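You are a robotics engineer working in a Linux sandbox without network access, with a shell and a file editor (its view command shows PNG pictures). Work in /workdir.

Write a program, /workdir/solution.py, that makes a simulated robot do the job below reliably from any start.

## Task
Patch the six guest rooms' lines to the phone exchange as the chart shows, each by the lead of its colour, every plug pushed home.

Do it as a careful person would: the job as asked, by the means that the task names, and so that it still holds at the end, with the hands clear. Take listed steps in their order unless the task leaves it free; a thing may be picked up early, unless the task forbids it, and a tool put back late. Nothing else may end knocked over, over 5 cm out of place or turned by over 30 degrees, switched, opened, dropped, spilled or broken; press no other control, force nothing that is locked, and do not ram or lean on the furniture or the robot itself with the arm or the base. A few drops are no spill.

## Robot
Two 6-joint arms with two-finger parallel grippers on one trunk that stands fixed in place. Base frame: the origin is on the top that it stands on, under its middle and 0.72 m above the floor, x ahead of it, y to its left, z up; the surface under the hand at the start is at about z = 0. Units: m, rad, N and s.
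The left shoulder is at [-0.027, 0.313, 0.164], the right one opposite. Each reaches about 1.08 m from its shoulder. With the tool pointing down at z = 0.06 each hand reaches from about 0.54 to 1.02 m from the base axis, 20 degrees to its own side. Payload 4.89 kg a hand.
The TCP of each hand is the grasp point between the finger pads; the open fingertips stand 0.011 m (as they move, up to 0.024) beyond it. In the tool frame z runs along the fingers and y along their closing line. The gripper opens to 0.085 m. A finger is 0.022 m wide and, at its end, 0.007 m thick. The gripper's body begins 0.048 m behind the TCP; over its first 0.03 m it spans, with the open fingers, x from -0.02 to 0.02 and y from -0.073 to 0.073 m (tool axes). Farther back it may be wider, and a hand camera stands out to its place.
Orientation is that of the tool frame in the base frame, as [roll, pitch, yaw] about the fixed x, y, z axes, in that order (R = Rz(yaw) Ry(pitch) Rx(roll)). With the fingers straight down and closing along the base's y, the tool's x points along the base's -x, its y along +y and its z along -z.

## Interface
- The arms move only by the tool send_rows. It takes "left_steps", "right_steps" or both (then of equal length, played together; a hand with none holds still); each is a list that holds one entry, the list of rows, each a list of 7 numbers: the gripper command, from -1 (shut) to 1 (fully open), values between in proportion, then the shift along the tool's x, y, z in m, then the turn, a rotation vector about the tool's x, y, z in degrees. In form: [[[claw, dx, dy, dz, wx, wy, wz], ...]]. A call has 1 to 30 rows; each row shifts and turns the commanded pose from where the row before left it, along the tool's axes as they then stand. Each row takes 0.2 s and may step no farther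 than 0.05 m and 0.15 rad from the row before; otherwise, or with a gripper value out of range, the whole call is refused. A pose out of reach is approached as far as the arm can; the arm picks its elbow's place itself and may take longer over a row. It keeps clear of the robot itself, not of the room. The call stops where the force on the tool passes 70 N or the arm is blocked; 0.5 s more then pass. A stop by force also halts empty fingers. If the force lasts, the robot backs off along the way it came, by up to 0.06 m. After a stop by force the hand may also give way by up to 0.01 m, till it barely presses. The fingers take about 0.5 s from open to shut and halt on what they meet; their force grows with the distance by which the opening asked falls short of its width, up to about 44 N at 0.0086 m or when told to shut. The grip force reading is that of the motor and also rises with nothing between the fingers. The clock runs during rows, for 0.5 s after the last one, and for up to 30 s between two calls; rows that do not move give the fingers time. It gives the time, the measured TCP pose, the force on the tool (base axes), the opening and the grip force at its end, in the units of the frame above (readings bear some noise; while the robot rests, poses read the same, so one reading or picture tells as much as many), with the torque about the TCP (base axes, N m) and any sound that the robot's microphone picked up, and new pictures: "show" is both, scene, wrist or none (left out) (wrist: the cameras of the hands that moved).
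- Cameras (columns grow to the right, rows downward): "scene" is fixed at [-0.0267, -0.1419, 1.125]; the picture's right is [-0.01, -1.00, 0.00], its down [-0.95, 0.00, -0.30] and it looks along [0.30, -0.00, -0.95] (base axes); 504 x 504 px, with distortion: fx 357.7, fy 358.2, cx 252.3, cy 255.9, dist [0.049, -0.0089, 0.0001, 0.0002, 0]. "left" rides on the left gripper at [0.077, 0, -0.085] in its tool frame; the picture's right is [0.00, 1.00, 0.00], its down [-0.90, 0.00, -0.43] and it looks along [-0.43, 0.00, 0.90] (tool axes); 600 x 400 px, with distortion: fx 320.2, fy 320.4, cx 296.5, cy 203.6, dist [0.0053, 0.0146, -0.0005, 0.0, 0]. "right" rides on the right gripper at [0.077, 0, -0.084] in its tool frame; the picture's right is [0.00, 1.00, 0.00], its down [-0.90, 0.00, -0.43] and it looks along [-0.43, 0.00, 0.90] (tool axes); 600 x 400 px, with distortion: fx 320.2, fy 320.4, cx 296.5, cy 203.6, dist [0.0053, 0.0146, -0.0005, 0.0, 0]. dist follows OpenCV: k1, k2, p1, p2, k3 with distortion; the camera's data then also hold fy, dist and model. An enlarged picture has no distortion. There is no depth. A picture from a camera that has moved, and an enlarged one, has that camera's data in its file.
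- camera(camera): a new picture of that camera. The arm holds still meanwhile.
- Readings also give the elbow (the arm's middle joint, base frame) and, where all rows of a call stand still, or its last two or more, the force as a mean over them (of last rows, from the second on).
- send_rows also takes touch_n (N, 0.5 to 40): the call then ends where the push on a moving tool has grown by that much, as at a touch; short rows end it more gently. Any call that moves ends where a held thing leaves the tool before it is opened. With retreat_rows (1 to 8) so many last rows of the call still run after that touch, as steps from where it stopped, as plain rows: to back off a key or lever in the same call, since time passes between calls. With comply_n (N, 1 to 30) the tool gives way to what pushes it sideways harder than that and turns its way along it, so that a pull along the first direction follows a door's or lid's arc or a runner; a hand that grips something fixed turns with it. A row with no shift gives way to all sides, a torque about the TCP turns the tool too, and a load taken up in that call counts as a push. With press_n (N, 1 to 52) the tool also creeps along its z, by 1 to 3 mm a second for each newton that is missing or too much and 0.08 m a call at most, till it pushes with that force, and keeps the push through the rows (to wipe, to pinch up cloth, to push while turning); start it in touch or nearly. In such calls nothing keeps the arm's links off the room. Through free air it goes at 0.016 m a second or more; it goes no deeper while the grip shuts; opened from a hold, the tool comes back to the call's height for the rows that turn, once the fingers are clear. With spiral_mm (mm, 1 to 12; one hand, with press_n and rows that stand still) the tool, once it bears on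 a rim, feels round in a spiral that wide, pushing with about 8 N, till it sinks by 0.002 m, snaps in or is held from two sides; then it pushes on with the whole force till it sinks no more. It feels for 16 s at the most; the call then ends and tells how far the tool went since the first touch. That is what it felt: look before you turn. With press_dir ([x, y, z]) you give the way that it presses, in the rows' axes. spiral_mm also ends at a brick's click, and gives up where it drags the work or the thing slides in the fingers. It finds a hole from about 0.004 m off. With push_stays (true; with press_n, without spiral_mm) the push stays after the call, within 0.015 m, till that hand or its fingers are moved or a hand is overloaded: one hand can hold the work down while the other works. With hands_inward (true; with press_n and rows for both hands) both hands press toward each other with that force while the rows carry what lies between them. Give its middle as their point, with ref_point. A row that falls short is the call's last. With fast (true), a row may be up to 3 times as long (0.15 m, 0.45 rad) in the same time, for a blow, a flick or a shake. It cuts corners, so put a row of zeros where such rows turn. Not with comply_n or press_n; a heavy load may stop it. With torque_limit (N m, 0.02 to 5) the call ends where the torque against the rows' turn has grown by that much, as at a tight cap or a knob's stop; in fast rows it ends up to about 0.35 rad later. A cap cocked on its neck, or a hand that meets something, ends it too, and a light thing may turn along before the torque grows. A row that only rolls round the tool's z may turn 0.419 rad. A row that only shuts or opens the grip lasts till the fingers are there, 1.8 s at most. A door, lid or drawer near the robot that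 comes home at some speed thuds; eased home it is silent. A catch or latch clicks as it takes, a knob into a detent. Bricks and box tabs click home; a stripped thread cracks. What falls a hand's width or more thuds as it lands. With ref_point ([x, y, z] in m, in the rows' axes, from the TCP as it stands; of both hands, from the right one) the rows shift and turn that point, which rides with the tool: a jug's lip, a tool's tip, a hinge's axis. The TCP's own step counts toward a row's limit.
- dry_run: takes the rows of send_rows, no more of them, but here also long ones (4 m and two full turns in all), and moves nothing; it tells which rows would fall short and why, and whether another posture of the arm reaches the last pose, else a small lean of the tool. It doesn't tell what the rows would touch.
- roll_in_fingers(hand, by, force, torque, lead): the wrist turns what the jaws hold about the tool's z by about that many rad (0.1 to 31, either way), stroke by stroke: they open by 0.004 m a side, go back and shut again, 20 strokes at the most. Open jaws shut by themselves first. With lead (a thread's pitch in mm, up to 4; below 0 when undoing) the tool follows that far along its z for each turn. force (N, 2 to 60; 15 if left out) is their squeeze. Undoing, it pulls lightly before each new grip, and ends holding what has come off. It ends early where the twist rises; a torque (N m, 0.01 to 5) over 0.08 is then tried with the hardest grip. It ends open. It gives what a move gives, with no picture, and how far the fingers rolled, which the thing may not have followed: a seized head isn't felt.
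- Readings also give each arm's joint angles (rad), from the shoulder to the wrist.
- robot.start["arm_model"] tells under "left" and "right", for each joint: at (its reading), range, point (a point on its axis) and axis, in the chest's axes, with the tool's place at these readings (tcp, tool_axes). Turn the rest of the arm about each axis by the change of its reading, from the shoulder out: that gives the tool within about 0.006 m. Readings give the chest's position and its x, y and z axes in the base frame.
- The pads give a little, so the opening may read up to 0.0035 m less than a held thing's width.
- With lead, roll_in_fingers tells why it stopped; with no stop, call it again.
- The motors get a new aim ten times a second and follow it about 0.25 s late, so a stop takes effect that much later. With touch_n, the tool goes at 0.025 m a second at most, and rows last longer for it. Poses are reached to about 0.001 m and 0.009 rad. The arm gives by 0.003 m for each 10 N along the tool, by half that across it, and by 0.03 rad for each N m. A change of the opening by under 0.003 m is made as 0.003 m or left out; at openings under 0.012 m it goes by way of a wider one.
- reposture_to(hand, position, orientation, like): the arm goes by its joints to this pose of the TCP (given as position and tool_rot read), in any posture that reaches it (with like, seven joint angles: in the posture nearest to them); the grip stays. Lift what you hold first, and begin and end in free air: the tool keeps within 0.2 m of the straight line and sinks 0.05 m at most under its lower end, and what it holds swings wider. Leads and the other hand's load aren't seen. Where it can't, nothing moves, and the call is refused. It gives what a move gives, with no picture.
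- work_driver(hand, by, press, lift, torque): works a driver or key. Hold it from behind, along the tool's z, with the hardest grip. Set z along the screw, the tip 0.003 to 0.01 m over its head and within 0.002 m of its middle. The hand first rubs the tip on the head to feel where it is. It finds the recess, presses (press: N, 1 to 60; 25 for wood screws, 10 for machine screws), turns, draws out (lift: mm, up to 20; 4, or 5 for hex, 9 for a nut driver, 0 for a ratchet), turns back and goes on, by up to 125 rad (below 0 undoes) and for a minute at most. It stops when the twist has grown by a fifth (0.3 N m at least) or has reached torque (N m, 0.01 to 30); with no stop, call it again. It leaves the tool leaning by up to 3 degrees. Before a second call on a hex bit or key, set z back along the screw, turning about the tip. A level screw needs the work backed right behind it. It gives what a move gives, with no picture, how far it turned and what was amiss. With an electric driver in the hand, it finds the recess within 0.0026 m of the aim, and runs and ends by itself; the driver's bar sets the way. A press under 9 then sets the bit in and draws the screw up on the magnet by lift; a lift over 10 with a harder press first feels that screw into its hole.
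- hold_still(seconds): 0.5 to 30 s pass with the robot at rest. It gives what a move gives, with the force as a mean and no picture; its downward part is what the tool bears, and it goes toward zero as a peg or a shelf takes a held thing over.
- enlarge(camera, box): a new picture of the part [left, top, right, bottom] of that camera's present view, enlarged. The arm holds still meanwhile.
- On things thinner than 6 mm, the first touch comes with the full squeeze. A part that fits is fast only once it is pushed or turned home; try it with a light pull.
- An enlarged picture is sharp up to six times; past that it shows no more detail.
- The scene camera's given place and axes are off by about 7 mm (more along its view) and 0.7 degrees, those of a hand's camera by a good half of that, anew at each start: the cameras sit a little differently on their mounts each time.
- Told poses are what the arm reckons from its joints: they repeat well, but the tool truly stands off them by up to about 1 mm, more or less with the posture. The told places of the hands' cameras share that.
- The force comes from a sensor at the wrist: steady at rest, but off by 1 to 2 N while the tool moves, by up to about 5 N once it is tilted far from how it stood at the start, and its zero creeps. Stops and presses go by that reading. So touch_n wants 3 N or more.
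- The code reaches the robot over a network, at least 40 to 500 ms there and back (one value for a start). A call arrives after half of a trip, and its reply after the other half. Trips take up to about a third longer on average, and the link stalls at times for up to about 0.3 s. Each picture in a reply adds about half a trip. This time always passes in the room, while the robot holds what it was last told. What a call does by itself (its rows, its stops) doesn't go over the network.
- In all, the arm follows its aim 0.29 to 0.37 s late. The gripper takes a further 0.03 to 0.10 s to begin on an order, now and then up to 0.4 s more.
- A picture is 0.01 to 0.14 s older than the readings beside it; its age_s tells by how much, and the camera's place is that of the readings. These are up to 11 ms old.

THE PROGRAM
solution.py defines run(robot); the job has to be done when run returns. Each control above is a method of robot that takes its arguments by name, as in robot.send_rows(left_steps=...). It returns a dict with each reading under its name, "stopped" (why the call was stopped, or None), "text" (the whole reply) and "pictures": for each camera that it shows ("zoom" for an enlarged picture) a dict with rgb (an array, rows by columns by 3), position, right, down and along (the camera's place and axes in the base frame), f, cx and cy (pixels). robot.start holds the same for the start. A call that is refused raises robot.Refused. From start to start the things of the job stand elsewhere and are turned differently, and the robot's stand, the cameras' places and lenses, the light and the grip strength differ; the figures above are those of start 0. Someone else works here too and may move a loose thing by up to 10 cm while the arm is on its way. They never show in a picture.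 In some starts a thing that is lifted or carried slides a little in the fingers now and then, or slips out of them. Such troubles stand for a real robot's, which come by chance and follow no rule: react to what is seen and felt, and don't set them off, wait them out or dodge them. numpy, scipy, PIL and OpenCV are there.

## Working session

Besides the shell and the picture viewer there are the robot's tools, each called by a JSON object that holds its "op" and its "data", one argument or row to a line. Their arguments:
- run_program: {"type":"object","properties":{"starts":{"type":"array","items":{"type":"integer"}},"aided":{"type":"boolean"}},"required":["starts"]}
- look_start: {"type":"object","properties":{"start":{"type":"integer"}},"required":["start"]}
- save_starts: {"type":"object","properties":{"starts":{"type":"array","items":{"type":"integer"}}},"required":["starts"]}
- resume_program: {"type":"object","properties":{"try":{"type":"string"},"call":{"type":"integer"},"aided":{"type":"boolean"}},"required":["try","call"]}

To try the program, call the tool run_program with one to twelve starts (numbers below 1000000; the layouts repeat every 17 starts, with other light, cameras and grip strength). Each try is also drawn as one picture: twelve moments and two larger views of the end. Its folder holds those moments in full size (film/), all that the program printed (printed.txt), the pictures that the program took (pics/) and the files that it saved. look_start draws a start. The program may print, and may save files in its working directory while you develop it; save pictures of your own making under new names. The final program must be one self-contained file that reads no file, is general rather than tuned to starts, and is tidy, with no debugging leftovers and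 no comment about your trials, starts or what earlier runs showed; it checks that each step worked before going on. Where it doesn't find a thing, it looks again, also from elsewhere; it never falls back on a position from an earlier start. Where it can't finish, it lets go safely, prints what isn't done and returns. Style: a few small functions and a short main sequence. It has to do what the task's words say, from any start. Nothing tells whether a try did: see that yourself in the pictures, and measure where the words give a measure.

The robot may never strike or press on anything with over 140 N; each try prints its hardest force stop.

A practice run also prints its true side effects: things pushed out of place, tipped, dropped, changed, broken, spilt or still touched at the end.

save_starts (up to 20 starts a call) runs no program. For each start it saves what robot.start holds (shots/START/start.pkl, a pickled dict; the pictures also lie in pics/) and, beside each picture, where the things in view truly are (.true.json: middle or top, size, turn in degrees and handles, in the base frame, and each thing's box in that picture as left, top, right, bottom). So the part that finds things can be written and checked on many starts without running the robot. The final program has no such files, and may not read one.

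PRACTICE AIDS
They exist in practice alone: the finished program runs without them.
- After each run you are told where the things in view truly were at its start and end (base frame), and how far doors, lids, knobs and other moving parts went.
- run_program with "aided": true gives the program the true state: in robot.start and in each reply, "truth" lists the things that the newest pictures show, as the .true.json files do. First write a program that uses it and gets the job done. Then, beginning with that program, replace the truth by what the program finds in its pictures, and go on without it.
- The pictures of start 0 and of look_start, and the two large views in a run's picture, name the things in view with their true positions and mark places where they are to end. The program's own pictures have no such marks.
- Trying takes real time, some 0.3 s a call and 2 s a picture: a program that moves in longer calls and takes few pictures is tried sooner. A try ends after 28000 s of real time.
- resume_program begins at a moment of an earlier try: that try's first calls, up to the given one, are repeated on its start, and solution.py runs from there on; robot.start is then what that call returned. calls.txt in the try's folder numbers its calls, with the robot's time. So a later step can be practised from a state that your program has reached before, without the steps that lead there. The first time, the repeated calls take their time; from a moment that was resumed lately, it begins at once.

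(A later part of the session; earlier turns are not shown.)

View /workdir/v/a.png

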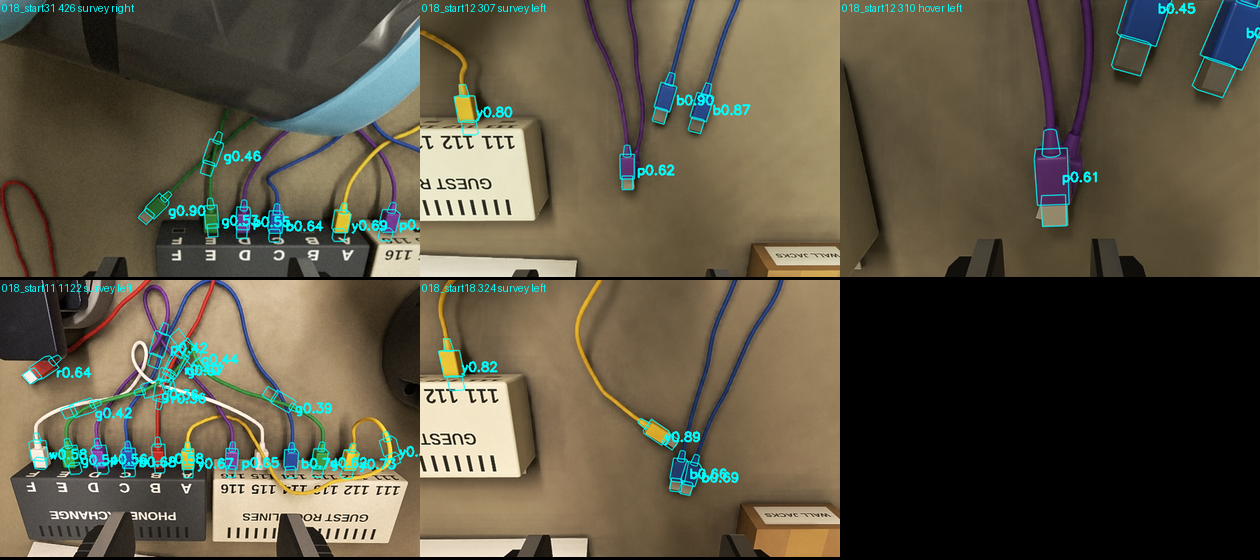

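```bash
cd /workdir && ls && cp -r src src_v4 && wc -l src/*.py && cat src/a_base.py src/b_arm.py
```

```text
cal.pkl
chart.pkl
dev0.py
devlib.py
ed.py
held.pkl
ins.sh
lg.py
lg.sh
mk.sh
mont.py
o0.txt
o1.txt
pics
runs
sh.py
shots
solution.py
src
src_v1
src_v2
src_v3
start0
t1.py
t10.py
t11.py
t12.py
t13.py
t14.py
t15.py
t16.py
t2.py
t3.py
t4.py
t5.py
t6.py
t7.py
t8.py
t9.py
v
   98 src/a_base.py
  162 src/b_arm.py
   88 src/c_boxes.py
   43 src/collect.py
   73 src/d_chart.py
   40 src/dev_log.py
  187 src/e_leads.py
   39 src/e_leadz_held.py
  303 src/f_desk.py
  464 src/g_work.py
   23 src/reach.py
 1520 total
"""Patch the guest rooms' lines to the phone exchange as the chart shows."""
import functools
import itertools
from dataclasses import dataclass

import cv2
import numpy as np
from scipy import ndimage
from scipy.optimize import least_squares, linear_sum_assignment
from scipy.spatial import ConvexHull
from scipy.spatial.distance import cdist
from scipy.spatial.transform import Rotation

MM = 0.001


class Trouble(Exception):
    """A step did not work."""


# ---------------------------------------------------------------- poses and pictures

def pose(position=(0, 0, 0), yaw=0.0, pitch=0.0, roll=0.0):
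    """A 4 x 4 transform; the angles are in degrees."""
    result = np.eye(4)
    result[:3, :3] = Rotation.from_euler("xyz", [roll, pitch, yaw], degrees=True).as_matrix()
    result[:3, 3] = position
    return result


def shift(x=0.0, y=0.0, z=0.0):
    result = np.eye(4)
    result[:3, 3] = x, y, z
    return result


def inv(frame):
    return np.linalg.inv(frame)


def apply(frame, points):
    return np.asarray(points, float) @ frame[:3, :3].T + frame[:3, 3]


def apart(frame, other):
    return np.linalg.norm(frame[:3, 3] - other[:3, 3])


def yaw_of(frame):
    return np.degrees(np.arctan2(-frame[0, 1], frame[1, 1]))


def wrap(angle):
    return (angle + 180.0) % 360.0 - 180.0


def grid(*axes):
    return np.stack(np.meshgrid(*axes, indexing="ij"), -1)


def sample(image, pixels):
    """Values of an image at a two-dimensional array of pixel positions."""
    return cv2.remap(image, pixels.astype(np.float32), None, cv2.INTER_LINEAR,
                     borderMode=cv2.BORDER_REPLICATE)


class View:
    """A picture with its camera; `mount` corrects the camera's told pose."""

    def __init__(self, picture, mount):
        self.rgb = np.asarray(picture["rgb"], np.float32)
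        self.size = np.array(self.rgb.shape[1::-1])
        self.focal = np.array([picture["f"], picture.get("fy", picture["f"])])
        self.centre = np.array([picture["cx"], picture["cy"]])
        if picture.get("dist") is not None:
            matrix = np.vstack([np.column_stack([np.diag(self.focal), self.centre]), [0, 0, 1]])
            self.rgb = cv2.undistort(self.rgb, matrix, np.asarray(picture["dist"], float))
        axes = np.column_stack([picture["right"], picture["down"], picture["along"]])
        self.told = pose(picture["position"])
        self.told[:3, :3] = Rotation.from_matrix(axes).as_matrix()
        self.frame = self.told @ mount

    def project(self, points):
        local = (np.asarray(points) - self.frame[:3, 3]) @ self.frame[:3, :3]
        return self.centre + self.focal * local[..., :2] / np.maximum(local[..., 2:], 1e-3)

    def shows(self, points, margin=0):
        pixels = self.project(points)
        return np.all((pixels >= margin) & (pixels <= self.size - 1 - margin), -1)

    def rays(self, pixels):
        flat = (np.asarray(pixels, float) - self.centre) / self.focal
        return np.concatenate([flat, np.ones_like(flat[..., :1])], -1) @ self.frame[:3, :3].T

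    def at_height(self, pixels, z):
        """Where the rays through these pixels meet the level plane at height z."""
        rays = self.rays(pixels)
        return self.frame[:3, 3] + rays * (z - self.frame[2, 3]) / np.minimum(rays[..., 2:], -1e-3)


# ---------------------------------------------------------------- the arms

# A hand's frame lies where the fingers hold a plug: x ahead (away from the camera), z up the
# fingers. A "place" is that frame as (x, y, z, yaw, pitch, roll), with the yaw not wrapped.
TOOL_IN_HAND = pose((0, 0, 21 * MM), pitch=180)
FULL_GAP, MOST_ROWS = 85 * MM, 30
WRIST, WRIST_LINK, WRIST_OFFSET = (0, 0, 0.263), 0.1, 0.127
SHOULDER_LEVEL, SHOULDER_OFFSET, UPPER_ARM, FOREARM, LINK_RADIUS = 0.164, 0.138, 0.425, 0.392, 0.06


def frame_of(place):
    return pose(place[:3], *place[3:])


def place_of(frame, near_yaw=0.0):
    roll, pitch, yaw = Rotation.from_matrix(frame[:3, :3]).as_euler("xyz", degrees=True)
    return np.array([*frame[:3, 3], near_yaw + wrap(yaw - near_yaw), pitch, roll])


def at_level(place, z):
    return np.array([*place[:2], z, *place[3:]])


def twist(vector):
    """The transform of a shift and a rotation vector."""
    result = shift(*vector[:3])
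    result[:3, :3] = cv2.Rodrigues(np.array(vector[3:6], float))[0]
    return result


class Arm:
    """One arm with its gripper and camera."""

    def __init__(self, robot, side):
        self.robot, self.side = robot, side
        self.sign = 1 if side == "left" else -1
        self.reply = robot.start
        self.base = np.array(robot.start["arm_model"][side]["point"][0][:2])
        self.gap = FULL_GAP
        self.heard, self.way_back = "", []
        self.mount, self.boxes, self.table_tint = np.eye(4), None, None
        self.aim = place_of(self.frame)
        self.first_view = View(robot.camera(camera=side)["pictures"][side], self.mount)
        self.camera_in_hand = inv(self.frame) @ self.first_view.told

    def read(self, name):
        return np.array(self.reply[f"{self.side}_{name}"])

    @property
    def frame(self):
        tool = pose(self.read("position"), *np.degrees(self.read("tool_rot")[::-1]))
        return tool @ inv(TOOL_IN_HAND)

    def radius(self, frame):
        """How far the wrist stands from the arm's base with the hand at this frame."""
        return np.linalg.norm(apply(frame, WRIST)[:2] - self.base)

    def heading(self, frame):
        x, y = apply(frame, WRIST)[:2] - self.base
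        return np.degrees(np.arctan2(y, x) + self.sign * np.arcsin(min(1, WRIST_OFFSET / np.hypot(x, y))))

    def place_for(self, frame):
        """The frame as a place, with the yaw that keeps the wrist within its range."""
        return place_of(frame, self.heading(frame))

    def joints(self, frame):
        """The arm's corners from shoulder to wrist with the hand at this frame; None if out of reach."""
        plane = pose((*self.base, SHOULDER_LEVEL), self.heading(frame))
        link = np.cross(plane[:3, 1], frame[:3, 2])
        out, side, up = apply(inv(plane), apply(frame, WRIST) - WRIST_LINK * link / np.linalg.norm(link))
        span = np.hypot(out, up)
        if not 0.11 < span < UPPER_ARM + FOREARM - 0.01:
            return None
        lift = np.arctan2(up, out) + np.arccos((UPPER_ARM ** 2 + span ** 2 - FOREARM ** 2) / (2 * UPPER_ARM * span))
        x, y, z = UPPER_ARM * np.cos(lift), -self.sign * SHOULDER_OFFSET, UPPER_ARM * np.sin(lift)
        return apply(plane, [(0, 0, 0), (0, y, 0), (x, y, z), (x, 0, z), (out, 0, up), (out, side, up)])

    def path(self, places, step, turn, first=None):
        """The way from the present aim or a first place through these places, cut into steps."""
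        path = []
        for start, end in zip([self.aim if first is None else first, *places], places):
            change = np.subtract(end, start)
            count = max(1, np.linalg.norm(change[:3]) / step, np.linalg.norm(change[3:]) / turn)
            path += list(np.linspace(start, end, int(np.ceil(count)) + 1)[1:])
        return path

    def rows(self, path):
        rows, tool = [], frame_of(self.aim) @ TOOL_IN_HAND
        for place in path:
            move = inv(tool) @ frame_of(place) @ TOOL_IN_HAND
            way = move[:3, 3].round(4)
            angles = Rotation.from_matrix(move[:3, :3]).as_rotvec(degrees=True).round(2)
            rows.append([2 * float(self.gap) / FULL_GAP - 1, *way.tolist(), *angles.tolist()])
            tool = tool @ twist([*way, *np.radians(angles)])
        return rows

    def can_reach(self, *places):
        paths = [self.path(places, 0.02 * coarse, 8 * coarse) for coarse in (1, 1.5, 2.2, 3.5, 8)]
        rows = self.rows(next((path for path in paths if len(path) <= MOST_ROWS), paths[-1]))
        try:
            reply = self.robot.dry_run(**{f"{self.side}_steps": [rows]})
        except self.robot.Refused:
            return False
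        return "would fall short" not in reply["text"]

    def move(self, *places, step=0.04, turn=6.5, **options):
        """Go through the places; tells whether the last was reached without a stop."""
        path = [self.aim, *self.path(places, step, turn)]
        rows = self.rows(path[1:])
        for first in range(0, len(rows), MOST_ROWS):
            self.reply = self.robot.send_rows(**{f"{self.side}_steps": [rows[first:first + MOST_ROWS]]}, **options)
            self.heard += " ".join(line for line in self.reply["text"].splitlines() if "heard" in line)
            if self.reply["stopped"] or "out of reach" in self.reply["text"]:
                misses = [apart(frame_of(place), self.frame) + abs(wrap(place[3] - yaw_of(self.frame))) * MM for place in path]
                self.way_back = path[np.argmin(misses)::-1]
                self.aim = place_of(self.frame, self.way_back[0][3])
                return False
        self.aim = np.array(places[-1], float)
        return True

    def go(self, *places, **options):
        """A move through free air, after which the reading corrects the aim."""
        arrived = self.move(*places, **options)
        error = place_of(self.frame, self.aim[3]) - self.aim
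        self.aim = self.aim + error * np.where(np.abs(error) > [1.5 * MM] * 3 + [0.8] * 3, 1.0, 0.35)
        return arrived

    def go_back(self, **options):
        """After a stop, ease off and return the way the hand came."""
        way = self.way_back
        self.go(*way[:2], step=5 * MM)
        self.go(*way[2:], way[-1], **options)

    def go_or_return(self, *places, **options):
        arrived = self.go(*places, **options)
        if not arrived:
            self.go_back(**options)
        return arrived

    def set_gap(self, gap):
        self.gap = gap
        self.move(self.aim)

    def viewpoint(self, point, distance, yaw=0.0, pitch=0.0, slant=18.0):
        """The place from which the camera sees a point at `slant` degrees to the fingers."""
        sight = distance * np.array([np.sin(np.radians(slant)), 0, -np.cos(np.radians(slant))])
        offset = self.camera_in_hand[:3, 3] + sight
        return place_of(pose(point, yaw, pitch) @ shift(*-offset), yaw)

    def look(self, points=None):
        """A picture from the hand's camera, enlarged to the given points."""
        if points is None:
            return View(self.robot.camera(camera=self.side)["pictures"][self.side], self.mount)
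        whole = self.first_view
        whole.frame = self.frame @ self.camera_in_hand @ self.mount
        pixels = whole.project(np.reshape(points, (-1, 3)))
        size = whole.size * np.clip(np.max(np.ptp(pixels, axis=0) / whole.size), 0.18, 0.95)
        corner = np.clip((pixels.min(0) + pixels.max(0) - size) / 2, 0, whole.size - size)
        box = [int(round(edge)) for edge in (*corner, *(corner + size))]
        return View(self.robot.enlarge(camera=self.side, box=box)["pictures"]["zoom"], self.mount)
```

```bash
cd /workdir && cat src/f_desk.py
```

```text
# ---------------------------------------------------------------- moving about the desk

CARRY_LEVEL, TRAVEL_LEVEL, LANES = 0.085, 0.11, (-0.09, -0.06, -0.035)
LEAST_HAND_RADIUS, LEAST_WRIST_RADIUS = 0.13, 0.29
DESK_BEHIND, DESK_HALF_WIDTH = 0.44, 0.74
CAMERA_POLE = link_solid((0, 0, 0), (0, 0, 0.5), 0.03), Solid(np.vstack(
    [block([-0.055, 0.055], [-0.055, 0.055], [0, 0.02]), block([-0.04, 0.075], [-0.03, 0.03], [0.115])]), False)
NARROW_GAP, WIDE_GAP, LOOKING_GAP = 20 * MM, 26 * MM, 60 * MM

# Postures from which to look at the desk: the hand's yaw and pitch, and the view's angle to the fingers.
FROM_ABOVE = (0, 0, 15), (0, 20, 15), (0, 40, 15), (-90, 0, 15), (90, 0, 15)
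STRAIGHT_DOWN = (0, 15, 15), (0, 28, 28), (-90, 20, 20), (90, 20, 20)

# The ways to hold a plug so that it can go into a jack, as the hand's frame in the plug's.
JACK_GRIPS = [pose((-back * MM, 0, 0), pitch=lean) @ pose(yaw=yaw)
              for yaw in (0, 180) for back, lean in ((0.5, 0), (3.5, 7), (7.5, 15))]


@dataclass(frozen=True)
class Jack:
    box: int
    number: int

    def frame(self, arm, depth=HOME):
        """The frame of a plug whose nose is so deep in this jack."""
        return arm.boxes[self.box] @ shift(*JACKS[self.number]) @ shift(depth - NOSE_TIP)

    def approach(self, arm, grip, depth=-3.5 * MM):
        """The places by which a hand comes down in front of this jack."""
        front = arm.place_for(self.frame(arm, depth) @ grip)
        return at_level(front, CARRY_LEVEL), front

    def __str__(self):
        return f"room 11{self.number + 1}" if self.box == GUESTS else f"exchange {'ABCDEF'[self.number]}"


ALL_JACKS = [Jack(box, number) for box in (GUESTS, EXCHANGE) for number in range(len(JACKS))]


@functools.lru_cache
def hand_outline(gap):
    """Points on the fingers, gripper, wrist and camera, in the hand's frame."""
    inner = gap / 2 / MM
    heights, depths, widths = np.transpose([
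        (-2.5, 11, inner + 7), (1.5, 11, inner + 12.5), (5.5, 11, inner + 14.5), (35, 11, inner + 16),
        (44, 19, inner + 31), (55, 20, inner + 33), (88, 25, 68), (105, 38, 68), (120, 40, 45), (190, 42, 42),
        (210, 55, 55), (330, 60, 60)])
    points = [block([-105, -80, -55], [-25, 0, 25], [85, 110, 135])]
    for z in [-2.5, 1.5, *np.arange(5.5, 110, 5), *np.arange(120, 331, 30)]:
        ys = np.linspace(inner if z < 70 else 0, np.interp(z, heights, widths), 3)
        points.append(block(np.linspace(-1, 1, 4) * np.interp(z, heights, depths), [*ys, *-ys], [z]))
    return np.vstack(points) * MM


def finger_solids(arm):
    inner = arm.gap / 2 / MM - 3
    return [Solid(apply(arm.frame, block([-13, 13], [side * inner, side * (inner + 12)], [0, 40]) * MM), False)
            for side in (1, -1)]


def clearance(points, solids):
    return min((solid.distance(points).min() for solid in solids), default=1.0)


def off_base(arm, place):
    """The place with the hand leant and drawn away from its own arm's base; None if it is far enough."""
    frame = frame_of(place)
    radius = np.linalg.norm(place[:2] - arm.base)
    out = np.array([*(place[:2] - arm.base), 0]) / radius
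    push = max(0, LEAST_HAND_RADIUS - radius)
    lean = np.arcsin(max(-1, (LEAST_WRIST_RADIUS - radius - push) / WRIST[2])) - np.arcsin(frame[:3, 2] @ out)
    frame = twist([0, 0, 0, *np.cross((0, 0, lean), out)]) @ frame
    return np.array([*(place[:3] + push * out), *place_of(frame, place[3])[3:]]) if lean > 0 else None


def round_base(arm, corners):
    """The way through the corners, bent where the hand would come too near its own arm's base."""
    places = [corners[0]]
    for start, end in zip(corners, corners[1:]):
        steps = np.linspace(start, end, int(np.linalg.norm((end - start)[:2]) / 0.035) + 2)[1:]
        *between, last = [off_base(arm, place) for place in steps]
        places += [place for place in between if place is not None] + [end if last is None else last]
    return [*places[:-1], corners[-1]]


class Desk:
    """The two arms, of which one works at a time, and what is known of the things on the desk."""

    def __init__(self, robot):
        self.arms = [Arm(robot, side) for side in ("left", "right")]
        self.working = set(self.arms)
        self.middle, self.solids = shift(0.3), []
        self.hands = {jack: [] for jack in ALL_JACKS}
        self.wanted, self.seated, self.draped = {}, {}, set()
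        self.overview, self.last_seen, self.tried, self.last_tip = None, {}, [], 0

    def local(self, points):
        """Points as seen from the middle between the two boxes."""
        return apply(inv(self.middle), points)

    def nearest_first(self, point):
        return sorted(self.arms, key=lambda arm: -arm.sign * self.local(point)[1])

    def seats(self, colour):
        """Where the plugs of a colour sit in their jacks."""
        return [jack.frame(self.arms[0])[:3, 3] for jack in self.seated if self.wanted[jack] == colour]

    def seat(self, jack):
        """Note that a plug sits in this jack, and keep the fingers off it and its stiff end of cord."""
        self.seated[jack] = Solid(apply(jack.frame(self.arms[0]), [*BODY, *ring(-38 * MM, 4 * MM)]))

    def room(self, arm, frame, gap):
        """How far hand and arm stay from the boxes, the chart and the walls; -1 if out of reach."""
        joints = arm.joints(frame)
        if joints is None:
            return -1.0

        def leeway(points):
            x, y, _ = self.local(points).T
            return min(clearance(points, self.solids), DESK_BEHIND - x.max(), DESK_HALF_WIDTH - np.abs(y).max())

        links = np.linspace(joints[2:-1], joints[3:], 6).reshape(-1, 3)
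        return min(leeway(apply(frame, hand_outline(gap))), min(leeway(links), *links[:, 2]) - LINK_RADIUS)

    def over_boxes(self, points):
        """Which of the points lie over the boxes or the plugs in them, or behind them."""
        x, y, _ = self.local(points).T
        return (x > -0.055) & (np.abs(y) < BOX_SPACING + 0.01)

    def in_lane(self, place, lane, level):
        """The place drawn back to a lane in front of the boxes."""
        x, y, _ = self.local(place[:3])
        return np.array([*apply(self.middle, (min(x, lane), y, 0))[:2], level, *place[3:]])

    def route(self, arm, goal, then=()):
        """Places that lead the hand clear of everything to the goal, or None. Leads go by a lane."""
        carrying = arm.gap == 0
        level = CARRY_LEVEL if carrying else TRAVEL_LEVEL
        first, last = (at_level(place, max(place[2], level)) for place in (arm.aim, goal))
        low = min(first[2], last[2])
        lanes = [[self.in_lane(place, lane, low) for place in (first, last)] for lane in LANES]
        level_way = [at_level(first, low), at_level(last, low)]
        turn_first = [np.array([*first[:3], *last[3:]]), at_level(last, max(first[2], last[2]))]
        for way in [*lanes, level_way] if carrying else [[], level_way, turn_first, lanes[1]]:
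            places = [*round_base(arm, [first, *way, last]), goal]
            room = [self.room(arm, frame_of(place), arm.gap) for place in arm.path(places, 0.025, 15, first)]
            if min(room) >= min(0.012, room[0], max(room[-1], 0)) - 2 * MM and arm.can_reach(*places, *then):
                return places
        return None

    def travel(self, arm, goal, then=()):
        places = self.route(arm, goal, then)
        return places is not None and arm.go_or_return(*places)

    def park(self, arm):
        rest = np.array([0.27, arm.sign * 0.15, 0.6, 0, 0, 0])
        if not (self.travel(arm, rest) or self.travel(arm, rest + [0.1, -arm.sign * 0.1, -0.2, 0, 0, 0]) and self.travel(arm, rest)):
            raise Trouble(f"the {arm.side} arm did not get out of the way")
        self.working.discard(arm)

    def use(self, arm):
        """Make room for an arm by parking the other one."""
        for other in self.working - {arm}:
            self.park(other)
        self.working.add(arm)

    def survey(self, point, size=0.15, distance=0.38, postures=FROM_ABOVE):
        """A look from above at the desk within `size` of a point, or None if no camera gets there."""
        for arm, (yaw, pitch, slant) in itertools.product(self.nearest_first(point), postures):
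            place = arm.viewpoint((*point[:2], 0), distance, yaw, pitch, slant)
            if self.room(arm, frame_of(place), LOOKING_GAP) < 0.02:
                continue
            self.use(arm)
            arm.gap = LOOKING_GAP
            if self.travel(arm, place):
                arm.robot.tag = 'survey'  # DEV
                view = arm.look(apply(pose((*point[:2], 0), yaw), [(-size, 0, 0), (size, 0, 0)]))
                if arm.table_tint is None:
                    around = grid(*[np.linspace(-0.08, 0.08, 40)] * 2, [0])[:, :, 0] + point
                    arm.table_tint = np.median(tints(sample(view.rgb, view.project(around))), (0, 1))
                return self.see(arm, view)
        return None

    def see(self, arm, view):
        """The view with its leads and loose plugs made out."""
        solids = [*self.solids, *CAMERA_POLE, *finger_solids(arm)]
        for each in self.arms:
            joints = each.joints(each.frame)
            corners = [(*each.base, 0.03), *([] if joints is None else joints[:3])]
            solids += [link_solid(start, end, LINK_RADIUS + 0.015) for start, end in zip(corners, corners[1:])]
        sight = Sight(view, arm.table_tint, solids)
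        arm.robot.note(solids=[(q.planes, np.unique(q.points.astype(np.float32), axis=0)[::1 if len(q.points) < 900 else 4], q.coloured) for q in solids], tint=arm.table_tint)  # DEV
        sight.plugs = [plug for plug in sight.plugs if all(
            np.linalg.norm(view.project(seat) - view.project(plug.frame[:3, 3])) > 0.012 * sight.scale
            for seat in self.seats(plug.colour))]
        self.last_seen.update({plug.colour: plug.frame[:3, 3] for plug in sight.plugs if plug.is_clear})
        return sight

    def tries_near(self, frame, distance):
        """How often a hand has been to about this place for the present jack; in the same posture counts more."""
        return sum(1 + 0.5 * np.allclose(frame, earlier, atol=0.08)
                   for earlier in self.tried if apart(frame, earlier) < distance)


# ---------------------------------------------------------------- getting to know the desk

def raise_arms(desk):
    for arm in sorted(desk.arms, key=lambda arm: arm.sign * arm.aim[1]):
        arm.go(at_level(arm.aim, max(arm.aim[2], 0.33)), (0.36, arm.sign * 0.36, 0.5, 0, 0, 0))


def locate_boxes(desk, arm):
    """Find the boxes from above, looking again until they are in the middle of the picture."""
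    for y in (0, 0.15, -0.12):
        middle = shift(0.3, y)
        for _ in range(3):
            arm.go(arm.viewpoint(apply(middle, (0.04, 0, BOX_HEIGHT)), 0.40, slant=15))
            guess, (score, middle) = middle, find_boxes(arm.look())
            print('boxes', round(score, 2), middle[:2, 3], yaw_of(middle))  # DEV
            if score > 0.45 and apart(guess, middle) < 0.03:
                desk.middle = middle
                boxes = [middle @ shift(y=side * BOX_SPACING / 2) for side in (1, -1)]
                desk.solids = [box_solid(box) for box in boxes]
                return boxes
    raise Trouble("the jack boxes were not found")


def calibrate(desk, arm, boxes):
    """Look at the jacks from several sides to learn the camera's mount and the boxes' frames."""
    sightings, arm.boxes = [], boxes
    for which in (GUESTS, EXCHANGE)[::arm.sign]:
        for yaw, pitch, distance in ((0, -20, 0.24), (-35, -15, 0.2), (0, 0, 0.2), (35, -15, 0.2)):
            row = apply(arm.boxes[which], block([0], [-0.125, 0.125], [0.01, 0.06]))
            if any(desk.travel(arm, arm.viewpoint(row.mean(0), distance, yaw, lean, 28)) for lean in (pitch, 0)):
                view = arm.look(row)
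                sightings.append((view, which, find_jacks(view, arm.boxes[which], which, 0.02)))
                arm.mount, arm.boxes, _ = adjust(sightings, boxes)
    sightings = [(view, which, find_jacks(view, arm.boxes[which], which, 3 * MM)) for view, which, _ in sightings]
    arm.mount, arm.boxes, misfit = adjust(sightings, boxes)
    print('calibrated', arm.side, [len(s[2]) for s in sightings], round(misfit, 2), (arm.boxes[0] + arm.boxes[1])[:3, 3] / 2)  # DEV
    if sum(len(jacks) for _, _, jacks in sightings) < 12 or misfit > 1.5:
        raise Trouble(f"the {arm.side} camera did not make out the jacks")
    desk.solids[:2] = map(box_solid, arm.boxes)


def learn_reach(desk, arm):
    """Note for each jack the grips in which this arm can bring a plug to it."""
    arm.gap = NARROW_GAP
    desk.travel(arm, arm.place_for(desk.middle @ shift(0, -arm.sign * 0.1, 0.2)))
    for jack, grip in itertools.product(ALL_JACKS, JACK_GRIPS):
        above, front = jack.approach(arm, grip, -5 * MM)
        if desk.route(arm, above, [front]) is not None:
            desk.hands[jack].append((arm, grip))
    print('reach', arm.side, [''.join(str(i) for i, g in enumerate(JACK_GRIPS) if any(a is arm and h is g for a, h in desk.hands[j])) for j in ALL_JACKS])  # DEV


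def study_chart(desk, arm):
    """Read which colour each jack is to get, looking again until the chart is clear."""
    for y in (0, 0.1, -0.1):
        chart = desk.middle @ shift(0.18, y)
        for _ in range(3):
            centre = apply(chart @ SHEET, (0.15, 0, 0))
            any(desk.travel(arm, arm.viewpoint(centre, 0.40, 0, pitch, 19)) for pitch in (-30, -20, -10))
            view = arm.look()
            score, chart = find_chart(view, desk.middle)
            rows = read_chart(view, chart)
            print('chart', round(score, 2), chart[:2, 3], yaw_of(chart), rows)  # DEV
            if rows and score > 0.62:
                desk.solids.append(chart_solid(chart))
                desk.wanted = {Jack(box, number): COLOURS.index(colour)
                               for colour, numbers in rows.items() for box, number in enumerate(numbers)}
                return
    raise Trouble("the chart could not be read")


def get_to_know(desk):
    left, right = desk.arms
    raise_arms(desk)
    desk.use(left)
    calibrate(desk, left, locate_boxes(desk, left))
    study_chart(desk, left)
    learn_reach(desk, left)
    desk.use(right)
    calibrate(desk, right, left.boxes)
    learn_reach(desk, right)


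def order_leads(desk):
    """Look over both sides of the desk; the leads' colours, side by side and uppermost first.

    That side begins whose loose ends will be drawn farthest in front of the boxes.
    """
    breaks = np.zeros(len(COLOURS))
    for x, y in ((0.14, -0.37), (-0.08, -0.37), (0.14, 0.37), (-0.08, 0.37)):
        sight = desk.survey(apply(desk.middle, (x, y, 0)))
        breaks += [sight.breaks(colour) if sight else 0 for colour in range(len(COLOURS))]
    ys = [desk.local(desk.last_seen.get(colour, (0, -1, 0)))[1] for colour in range(len(COLOURS))]
    inward = {jack: desk.local(jack.frame(desk.arms[0])[:3, 3])[1] * np.sign(ys[colour]) for jack, colour in desk.wanted.items()}
    first_side = ys[desk.wanted[min((jack for jack in inward if inward[jack] > 0), key=inward.get)]]
    print('breaks', dict(zip(COLOURS, breaks.tolist())))  # DEV
    return sorted(range(len(COLOURS)), key=lambda colour: (ys[colour] * first_side < 0, abs(ys[colour]) > BOX_SPACING, breaks[colour], abs(ys[colour])))
```

```bash
cd /workdir && sed -n 1,330p src/g_work.py
```

```text
# ---------------------------------------------------------------- choosing how to take a lead

HOVER = shift(z=0.08)
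ANY_GRIPS = [pose(pitch=lean) @ pose(yaw=yaw) for yaw in (0, 180) for lean in (0, 12, -12, 25, -25, 38, -38)]
SEARCH_SPOTS = [(x, y, 0) for x in (-0.28, -0.08, 0.12, 0.3) for y in (-0.6, -0.37, -0.12, 0.12, 0.37, 0.6)]


@dataclass
class Grasp:
    """A hand's frame around a plug or its cord; `grip` is that frame as seen from the plug."""
    cost: float
    arm: Arm
    plug: Plug
    frame: np.ndarray
    grip: np.ndarray
    gap: float
    fits_jack: bool = False
    by_cord: bool = False


def awkwardness(desk, arm, plug, frame, gap, shyness):
    """What speaks against putting the open hand there; infinite if it does not fit.

    `shyness` weighs other leads that lie between the fingers.
    """
    points = apply(frame, hand_outline(gap))
    low = points[points[:, 2] < 0.066] * [1, 1, 0]
    in_carton = np.all([plug.sight.label_at(low + [0, 0, z]) == CARTON for z in (0.012, 0.05)], axis=0)
    plugs = [*desk.seated.values(), *(other.solid for other in plug.sight.plugs if other.is_clear)]
    to_plugs = clearance(points[points[:, 2] < 0.045], plugs)
    if arm.radius(frame) < 0.225 or in_carton.any() or to_plugs < 0 or desk.room(arm, frame, gap) < 2.5 * MM:
        return np.inf
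    between = plug.sight.label_at(apply(frame, block(np.arange(-13, 14, 2), np.arange(-19, 20, 2), [0]) * MM))
    clutter = np.mean((between <= WHITE) & (between != plug.colour))
    return (np.degrees(np.arccos(min(1, frame[2, 2]))) / 30 + max(0, 5 - to_plugs / MM) / 12 + shyness * clutter
            + 0.3 * (arm not in desk.working) + desk.tries_near(frame, 0.012))


def plug_grasps(desk, plug, jack):
    """The ways to take a plug by its body; those in which it can go straight to the jack cost least."""
    hands = [(*hand, True) for hand in desk.hands[jack]] + list(itertools.product(desk.arms, ANY_GRIPS, [False]))
    for (arm, grip, fits_jack), gap, roll in itertools.product(hands, (WIDE_GAP, NARROW_GAP), (0, 10, -10, 20, -20)):
        tilted = plug.frame @ pose(roll=roll)
        raised = shift(z=max(0, 1 * MM - apply(tilted @ grip, hand_outline(gap))[:, 2].min())) @ grip
        if raised[2, 3] < 5 * MM and (roll == 0 or gap == NARROW_GAP):
            frame = tilted @ raised
            turn = abs(arm.place_for(frame)[3] - arm.place_for(jack.frame(arm) @ grip)[3])
            cost = (awkwardness(desk, arm, plug, frame, gap, 3) + 2 * (not fits_jack) + abs(roll) / 10
                    + 0.8 * (grip[1, 1] < 0) + 2 * (turn > 200) + 4 * max(0, 0.8 - plug.score))
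            yield Grasp(cost, arm, plug, frame, raised, gap, fits_jack)


def cord_grasps(desk, plug):
    """The ways to take a lead by its cord, the nearer to the plug the better."""
    bits = list(plug.sight.find_cord(plug.colour)) + [plug.frame @ shift(-26 * MM, 0, -PLUG_LEVEL)] * plug.is_clear
    for bit in sorted(bits, key=lambda bit: apart(bit, plug.frame))[:24]:
        if (inv(bit) @ plug.frame)[0, 3] < 0:
            bit = bit @ pose(yaw=180)
        if any(np.linalg.norm(seat - bit[:3, 3]) < 0.07 for seat in desk.seats(plug.colour)):
            continue
        for arm, grip in itertools.product(desk.arms, ANY_GRIPS):
            gap, length = 18 * MM, apart(bit, plug.frame)
            frame = bit @ shift(z=0.8 * MM - apply(grip, hand_outline(gap))[:, 2].min()) @ grip
            cost = 3.5 + awkwardness(desk, arm, plug, frame, gap, 20) + 0.8 * (grip[1, 1] < 0) + 15 * length
            yield Grasp(cost, arm, plug, frame, shift(-min(length, 0.06)) @ grip, gap, by_cord=True)


def grasps(desk, plugs, jack):
    """All the ways to take these plugs; of a lead's two, the one nearer to the boxes goes first."""
    for plug in plugs:
        for grasp in itertools.chain(plug_grasps(desk, plug, jack) if plug.is_clear else [], cord_grasps(desk, plug)):
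            grasp.cost += INNER * 12 * abs(desk.local(plug.frame[:3, 3])[1])
            if np.isfinite(grasp.cost):
                yield grasp


def choose(desk, options):
    """The cheapest grasp that its arm reaches, with the route to the place above it."""
    refused = []
    for grasp in sorted(options, key=lambda grasp: grasp.cost):
        arm, place = grasp.arm, grasp.arm.place_for(grasp.frame)
        if sum(other.by_cord == grasp.by_cord for other in refused) > 30 or any(
                other.arm is arm and np.allclose(grasp.frame, other.frame, atol=0.01) for other in refused):
            continue
        desk.use(arm)
        arm.gap = grasp.gap
        places = desk.route(arm, place_of(grasp.frame @ HOVER, place[3]), then=[place])
        if places is not None:
            return grasp, places
        refused.append(grasp)
    raise Trouble("no hand fits around the lead")


def search(desk, colour):
    """Looks for a lead: where it was last seen, at what may be its plug or cord, and ever farther off."""
    last = desk.last_seen.get(colour, desk.middle[:3, 3])
    hints = [(last, 1), *((spot, 0) for spot in apply(desk.middle, SEARCH_SPOTS))]
    hints += [(seat - (0.07, 0, 0), 0.15) for seat in desk.seats(colour)]
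    visited = []
    while hints:
        hints.sort(key=lambda hint: hint[1] - np.linalg.norm(hint[0] - last))
        spot, _ = hints.pop()
        if (desk.local(spot)[0] > DESK_BEHIND - 0.08 or clearance(spot + (0, 0, 0.07), desk.solids) < 0
                or any(np.linalg.norm(spot - other) < 0.1 for other in visited)):
            continue
        visited.append(spot)
        if sight := desk.survey(spot):
            cord = list(sight.find_cord(colour))
            hints += [(plug.frame[:3, 3], 0.3) for plug in sight.plugs if plug.colour == colour and plug.score > 0.4]
            hints += [(bit[:3, 3], 0.1) for bit in cord if not sight.view.shows(bit[:3, 3], margin=40)]
            yield sight, cord


def loose_plugs(desk, colour):
    """A lead's loose plugs or, if none shows clearly, the best guess at its loose end."""
    guesses, start = [], [*desk.seats(colour), desk.middle[:3, 3]][0]
    for looks, (sight, cord) in enumerate(search(desk, colour)):
        plugs = [plug for plug in sight.plugs if plug.colour == colour and plug.in_view]
        if any(plug.is_clear and desk.tries_near(plug.frame, 0.015) < 3.5 for plug in plugs):
            return [plug for plug in plugs if plug.is_clear]
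        guesses += plugs + [Plug(colour, bit, min(0.3, np.linalg.norm(bit[:3, 3] - start) / 3), sight) for bit in cord]
        if looks >= 6 and len(guesses) > 10:
            return [max(guesses, key=lambda guess: guess.score - 0.07 * desk.tries_near(guess.frame, 0.03))]
    raise Trouble("the lead was not found")


def hover_over(desk, plugs, jack):
    """Bring a hand above the handiest plug, looking again until the grasp is settled."""
    grasp, places = choose(desk, grasps(desk, plugs, jack))
    for _ in range(3):
        arm, aimed = grasp.arm, grasp.plug
        if grasp.by_cord or not arm.go_or_return(*places):
            break
        arm.robot.tag = 'hover'  # DEV
        sight = desk.see(arm, arm.look(apply(aimed.frame, block([-0.06, 0.045], [-0.085, 0.085], [0]))))
        near = [plug for plug in sight.plugs if plug.colour == aimed.colour and apart(plug.frame, aimed.frame) < 0.015]
        if not near:
            raise Trouble("the plug is no longer there")
        if not any(plug.is_clear for plug in near):
            break
        before, (grasp, places) = grasp, choose(desk, grasps(desk, near, jack))
        if grasp.arm is arm and np.allclose(grasp.frame, before.frame, atol=0.25):
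            break
    print('  grasp', grasp.arm.side, 'cord' if grasp.by_cord else 'direct' if grasp.fits_jack else 'relay', 'score %.2f' % grasp.plug.score, (desk.local(grasp.frame[:3, 3]) * 1e3).round(), place_of(grasp.frame)[3:].round(), grasp.gap, arm.robot.error(grasp.plug))  # DEV
    desk.tried.append(grasp.frame)
    if not grasp.arm.go_or_return(*places[-1:] if apart(grasp.arm.frame, frame_of(places[-1])) < 0.02 else places):
        raise Trouble("the hand did not get above the lead")
    return grasp


# ---------------------------------------------------------------- taking, carrying and laying down

ON_ITS_SIDE, FLAT, ASKEW = 14.45 * MM, 15.7 * MM, 17.6 * MM
GENTLE = 8
INNER = 1  # DEV


def holds(grasp):
    least, most = (1 * MM, 9 * MM) if grasp.by_cord else (12.5 * MM, ASKEW)
    return least < grasp.arm.read("finger_gap") < most


def lower(arm, place):
    """Go down to a place, slowly at the end; tells whether nothing was in the way."""
    start = place + (arm.aim - place) * min(1, 0.018 / np.linalg.norm((arm.aim - place)[:3]))
    return arm.go(*np.linspace(start, place, 9), step=5 * MM, touch_n=GENTLE) or apart(arm.frame, frame_of(place)) < 2.5 * MM


def rise(arm):
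    """Draw the hand back along its fingers to the height at which it carries."""
    hand = frame_of(arm.aim)
    way = np.clip((CARRY_LEVEL - hand[2, 3]) / hand[2, 2], 0.01, 0.09)
    return arm.go(place_of(hand @ shift(z=way), arm.aim[3]), step=5 * MM, touch_n=GENTLE)


def let_go(arm):
    arm.set_gap(np.clip(arm.read("finger_gap") + 6 * MM, 16 * MM, FULL_GAP))
    any(rise(arm) for _ in range(2))


def lift(arm):
    """Lift a lead; one that lies under a patched cord is first drawn out from beneath it."""
    low = arm.aim + [0, 0, 3 * MM, 0, 0, 0]
    if rise(arm):
        return True
    arm.go(low, step=3 * MM)
    outs = [low + [x, y, 0, 0, 0, 0] for x, y in ((-0.05, 0), (-0.03, 0.04), (-0.03, -0.04))]
    out = next((out for out in outs if arm.can_reach(out)), None)
    return out is not None and arm.go_or_return(out, step=3 * MM, touch_n=GENTLE) and rise(arm)


def take(grasp):
    """Go down, shut the fingers and lift."""
    arm = grasp.arm
    if not lower(arm, place_of(grasp.frame, arm.aim[3])):
        rise(arm)
        raise Trouble("something is in the way of the fingers")
    arm.set_gap(0)
    print('  took', arm.read("finger_gap"), arm.read("gripper_force"))  # DEV
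    if not (holds(grasp) and lift(arm) and holds(grasp)):
        raise Trouble("the lead did not come up in the fingers")


def carry(desk, grasp, goal, then):
    """Carry the lead to the goal, stopping if it catches; False if there is no way there."""
    arm = grasp.arm
    places = desk.route(arm, goal, then)
    if places is None:
        return False
    way = np.array(arm.path(places, 0.02, 90))[:, :3]
    if np.any(desk.over_boxes(way) & (np.linalg.norm(way - goal[:3], axis=1) > 0.05)):
        desk.draped.add(grasp.plug.colour)
    if arm.go(*places, step=0.02, touch_n=GENTLE) and holds(grasp):
        return True
    if holds(grasp):
        arm.go_back(touch_n=GENTLE)
    desk.last_seen[grasp.plug.colour] = arm.frame[:3, 3]
    raise Trouble("the lead caught or slipped on the way")


def draw_clear(desk, arm, seat):
    """Raise the slack between a seated plug and the held one, and let it down well in front of the boxes."""
    start = arm.aim
    for lane, length in ((-0.16, 0.36), (-0.11, 0.36), (-0.11, 0.3), (-0.07, 0.3)):
        low = desk.in_lane(start, lane, CARRY_LEVEL)
        high = at_level(low, seat[2] + np.sqrt(max(0.01, length ** 2 - np.sum((low[:2] - seat[:2]) ** 2))))
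        places = round_base(arm, [start, high, low, start])
        if arm.can_reach(*places):
            print('  draw', lane, length, high[2].round(2))  # DEV
            arm.go_or_return(*places, step=0.02, touch_n=GENTLE)
            return


def free_spots(desk, plug, jack):
    """Frames at which the plug could lie in the open, each with what speaks against it."""
    seats = desk.seats(plug.colour)
    twins = [other.frame[:3, 3] for other in desk.overview.plugs
             if other.colour == plug.colour and other.is_clear and apart(other.frame, plug.frame) > 0.012]
    other_end = [*seats, *twins, plug.frame[:3, 3]][0]
    spans = [desk.local(desk.seats(colour))[:, 1] for colour in range(len(COLOURS)) if desk.seats(colour)]
    for x, y in itertools.product(np.arange(-0.16, 0.13, 0.02), np.arange(-0.42, 0.43, 0.03)):
        point = apply(desk.middle, (x, y, PLUG_LEVEL))
        spot = pose(point, np.clip(250 * (point - other_end)[1], -40, 40))
        around = apply(spot, block(np.arange(-40, 36, 5), np.arange(-30, 31, 3), [0]) * MM)
        if clearance(around, desk.solids) < 0.02 or min(np.linalg.norm(point[:2] - arm.base) for arm in desk.arms) < 0.14:
            continue
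        labels = desk.overview.label_at(around)
        radii = np.array([arm.radius(spot @ grip) for arm, grip in desk.hands[jack]])
        unhandy = np.clip(np.maximum(0.275 - radii, radii - 0.88) * 60, 0, 4).min()
        patched = sum(x < 0 and span.min() - 0.02 < y < span.max() + 0.02 for span in spans)
        stretch = max(0, np.linalg.norm(point - other_end) - 0.19) * (25 if seats else 3)
        yield spot, (unhandy + 0.6 * patched + stretch + 10 * np.mean((labels < BARE) & (labels != plug.colour))
                     + 0.5 * np.mean(labels == HIDDEN) + desk.tries_near(spot, 0.04) + 2 * apart(spot, plug.frame)
                     + 10 * max(0, 0.1 - np.linalg.norm(point - other_end)) + 15 * max(0, 0.05 - clearance(around, desk.solids)))


def ways_to_lay(desk, grasp, jack):
    """Free spots, the best first, each with the roll at which to let go and the hand's place."""
    arm, rolls = grasp.arm, [(0, 0), (20, 0.7), (-20, 0.7)]
    if not grasp.by_cord and arm.read("finger_gap") < ON_ITS_SIDE:
        rolls = [(roll, 3 * (roll == desk.last_tip)) for roll in (58, -58)]
    options = [(cost + extra, roll, spot) for spot, cost in free_spots(desk, grasp.plug, jack) for roll, extra in rolls]
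    offered = []
    for cost, roll, spot in sorted(options, key=lambda option: option[0]):
        frame = spot @ pose(roll=roll) @ grasp.grip
        frame = shift(z=max(abs(roll) / 16 * MM, 2 * MM - apply(frame, hand_outline(WIDE_GAP))[:, 2].min(), MM)) @ frame
        place = arm.place_for(frame)
        if (arm.radius(frame) > 0.24 and abs(place[3] - arm.aim[3]) < 200
                and not any(roll == other_roll and apart(spot, other) < 0.04 for other, other_roll in offered)
                and desk.room(arm, frame, WIDE_GAP) > 5 * MM):
            offered.append((spot, roll))
            arm.cost = cost  # DEV
            yield spot, roll, place


def lay_down(desk, grasp, jack):
    """Lay the plug where it can be taken anew; one that is held on its side is tipped over."""
    for spot, roll, place in itertools.islice(ways_to_lay(desk, grasp, jack), 20):
        if carry(desk, grasp, at_level(place, CARRY_LEVEL), [place]):
            print('  lay %.1f' % grasp.arm.cost, roll, (desk.local(spot[:3, 3]) * 1e3).round(), round(yaw_of(spot)))  # DEV
            lower(grasp.arm, place)
            let_go(grasp.arm)
            desk.last_seen[grasp.plug.colour], desk.last_tip = spot[:3, 3], roll
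            return
    raise Trouble("no free spot is in reach")


def set_down(desk):
    """Lower whatever a hand still holds until it rests, and let go."""
    for arm in desk.arms:
        if arm.gap == 0:
            if arm.read("finger_gap") > 1 * MM and arm.aim[2] > 0.02:
                lower(arm, at_level(arm.aim, 0.012))
            let_go(arm)


# ---------------------------------------------------------------- plugging in

def aimed_grip(desk, grasp, jack):
    """Look how the plug really sits in the fingers; the grip by which to aim it, or None."""
    arm = grasp.arm
    expected = arm.frame @ inv(grasp.grip)
    arm.robot.tag = 'held'  # DEV
    score, x, z, pitch = fit_held_plug(arm.look(apply(expected, [(-0.034, 0, 0), (0.04, 0, 0)])), expected)
    arm.robot.note(grip=grasp.grip, colour=grasp.plug.colour)  # DEV
    print(f'  held {score:.2f} x {x / MM:.1f} z {z / MM:.1f} pitch {pitch:.1f} gap', arm.read("finger_gap"), arm.robot.error(Plug(grasp.plug.colour, expected, 0, None)))  # DEV
    nose = shift(NOSE_TIP - 3 * MM)
    for slant in np.clip([0, pitch / 2, pitch], -6, 6) if score > -0.45 else []:
        grip = nose @ pose(pitch=slant) @ inv(nose) @ inv(pose((x, 0, z), pitch=pitch)) @ grasp.grip
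        if grip[2, 2] > 0.955 and desk.room(arm, jack.frame(arm) @ grip, FLAT) > 0.5 * MM and arm.can_reach(*jack.approach(arm, grip)):
            return grip
    return None


def push(arm, jack, grip, depth):
    """Aim the nose so deep into the jack; how deep it got and how hard it is pushed."""
    arm.move(place_of(jack.frame(arm, depth) @ grip, arm.aim[3]), step=2 * MM)
    reached = (inv(jack.frame(arm, 0)) @ arm.frame @ inv(grip))[0, 3]
    print(f'    push {depth / MM:.1f} -> {reached / MM:.1f}', arm.read("ft_force"), arm.heard)  # DEV
    return reached, -arm.read("ft_force") @ jack.frame(arm)[:3, 0]


def push_home(arm, jack, grip):
    """Push harder and harder until the plug snaps in, then ease off."""
    arm.heard = ""
    for depth in (20 * MM, 24 * MM, 28 * MM):
        reached, _ = push(arm, jack, grip, depth)
        if "snap" in arm.heard or reached < 4 * MM:
```

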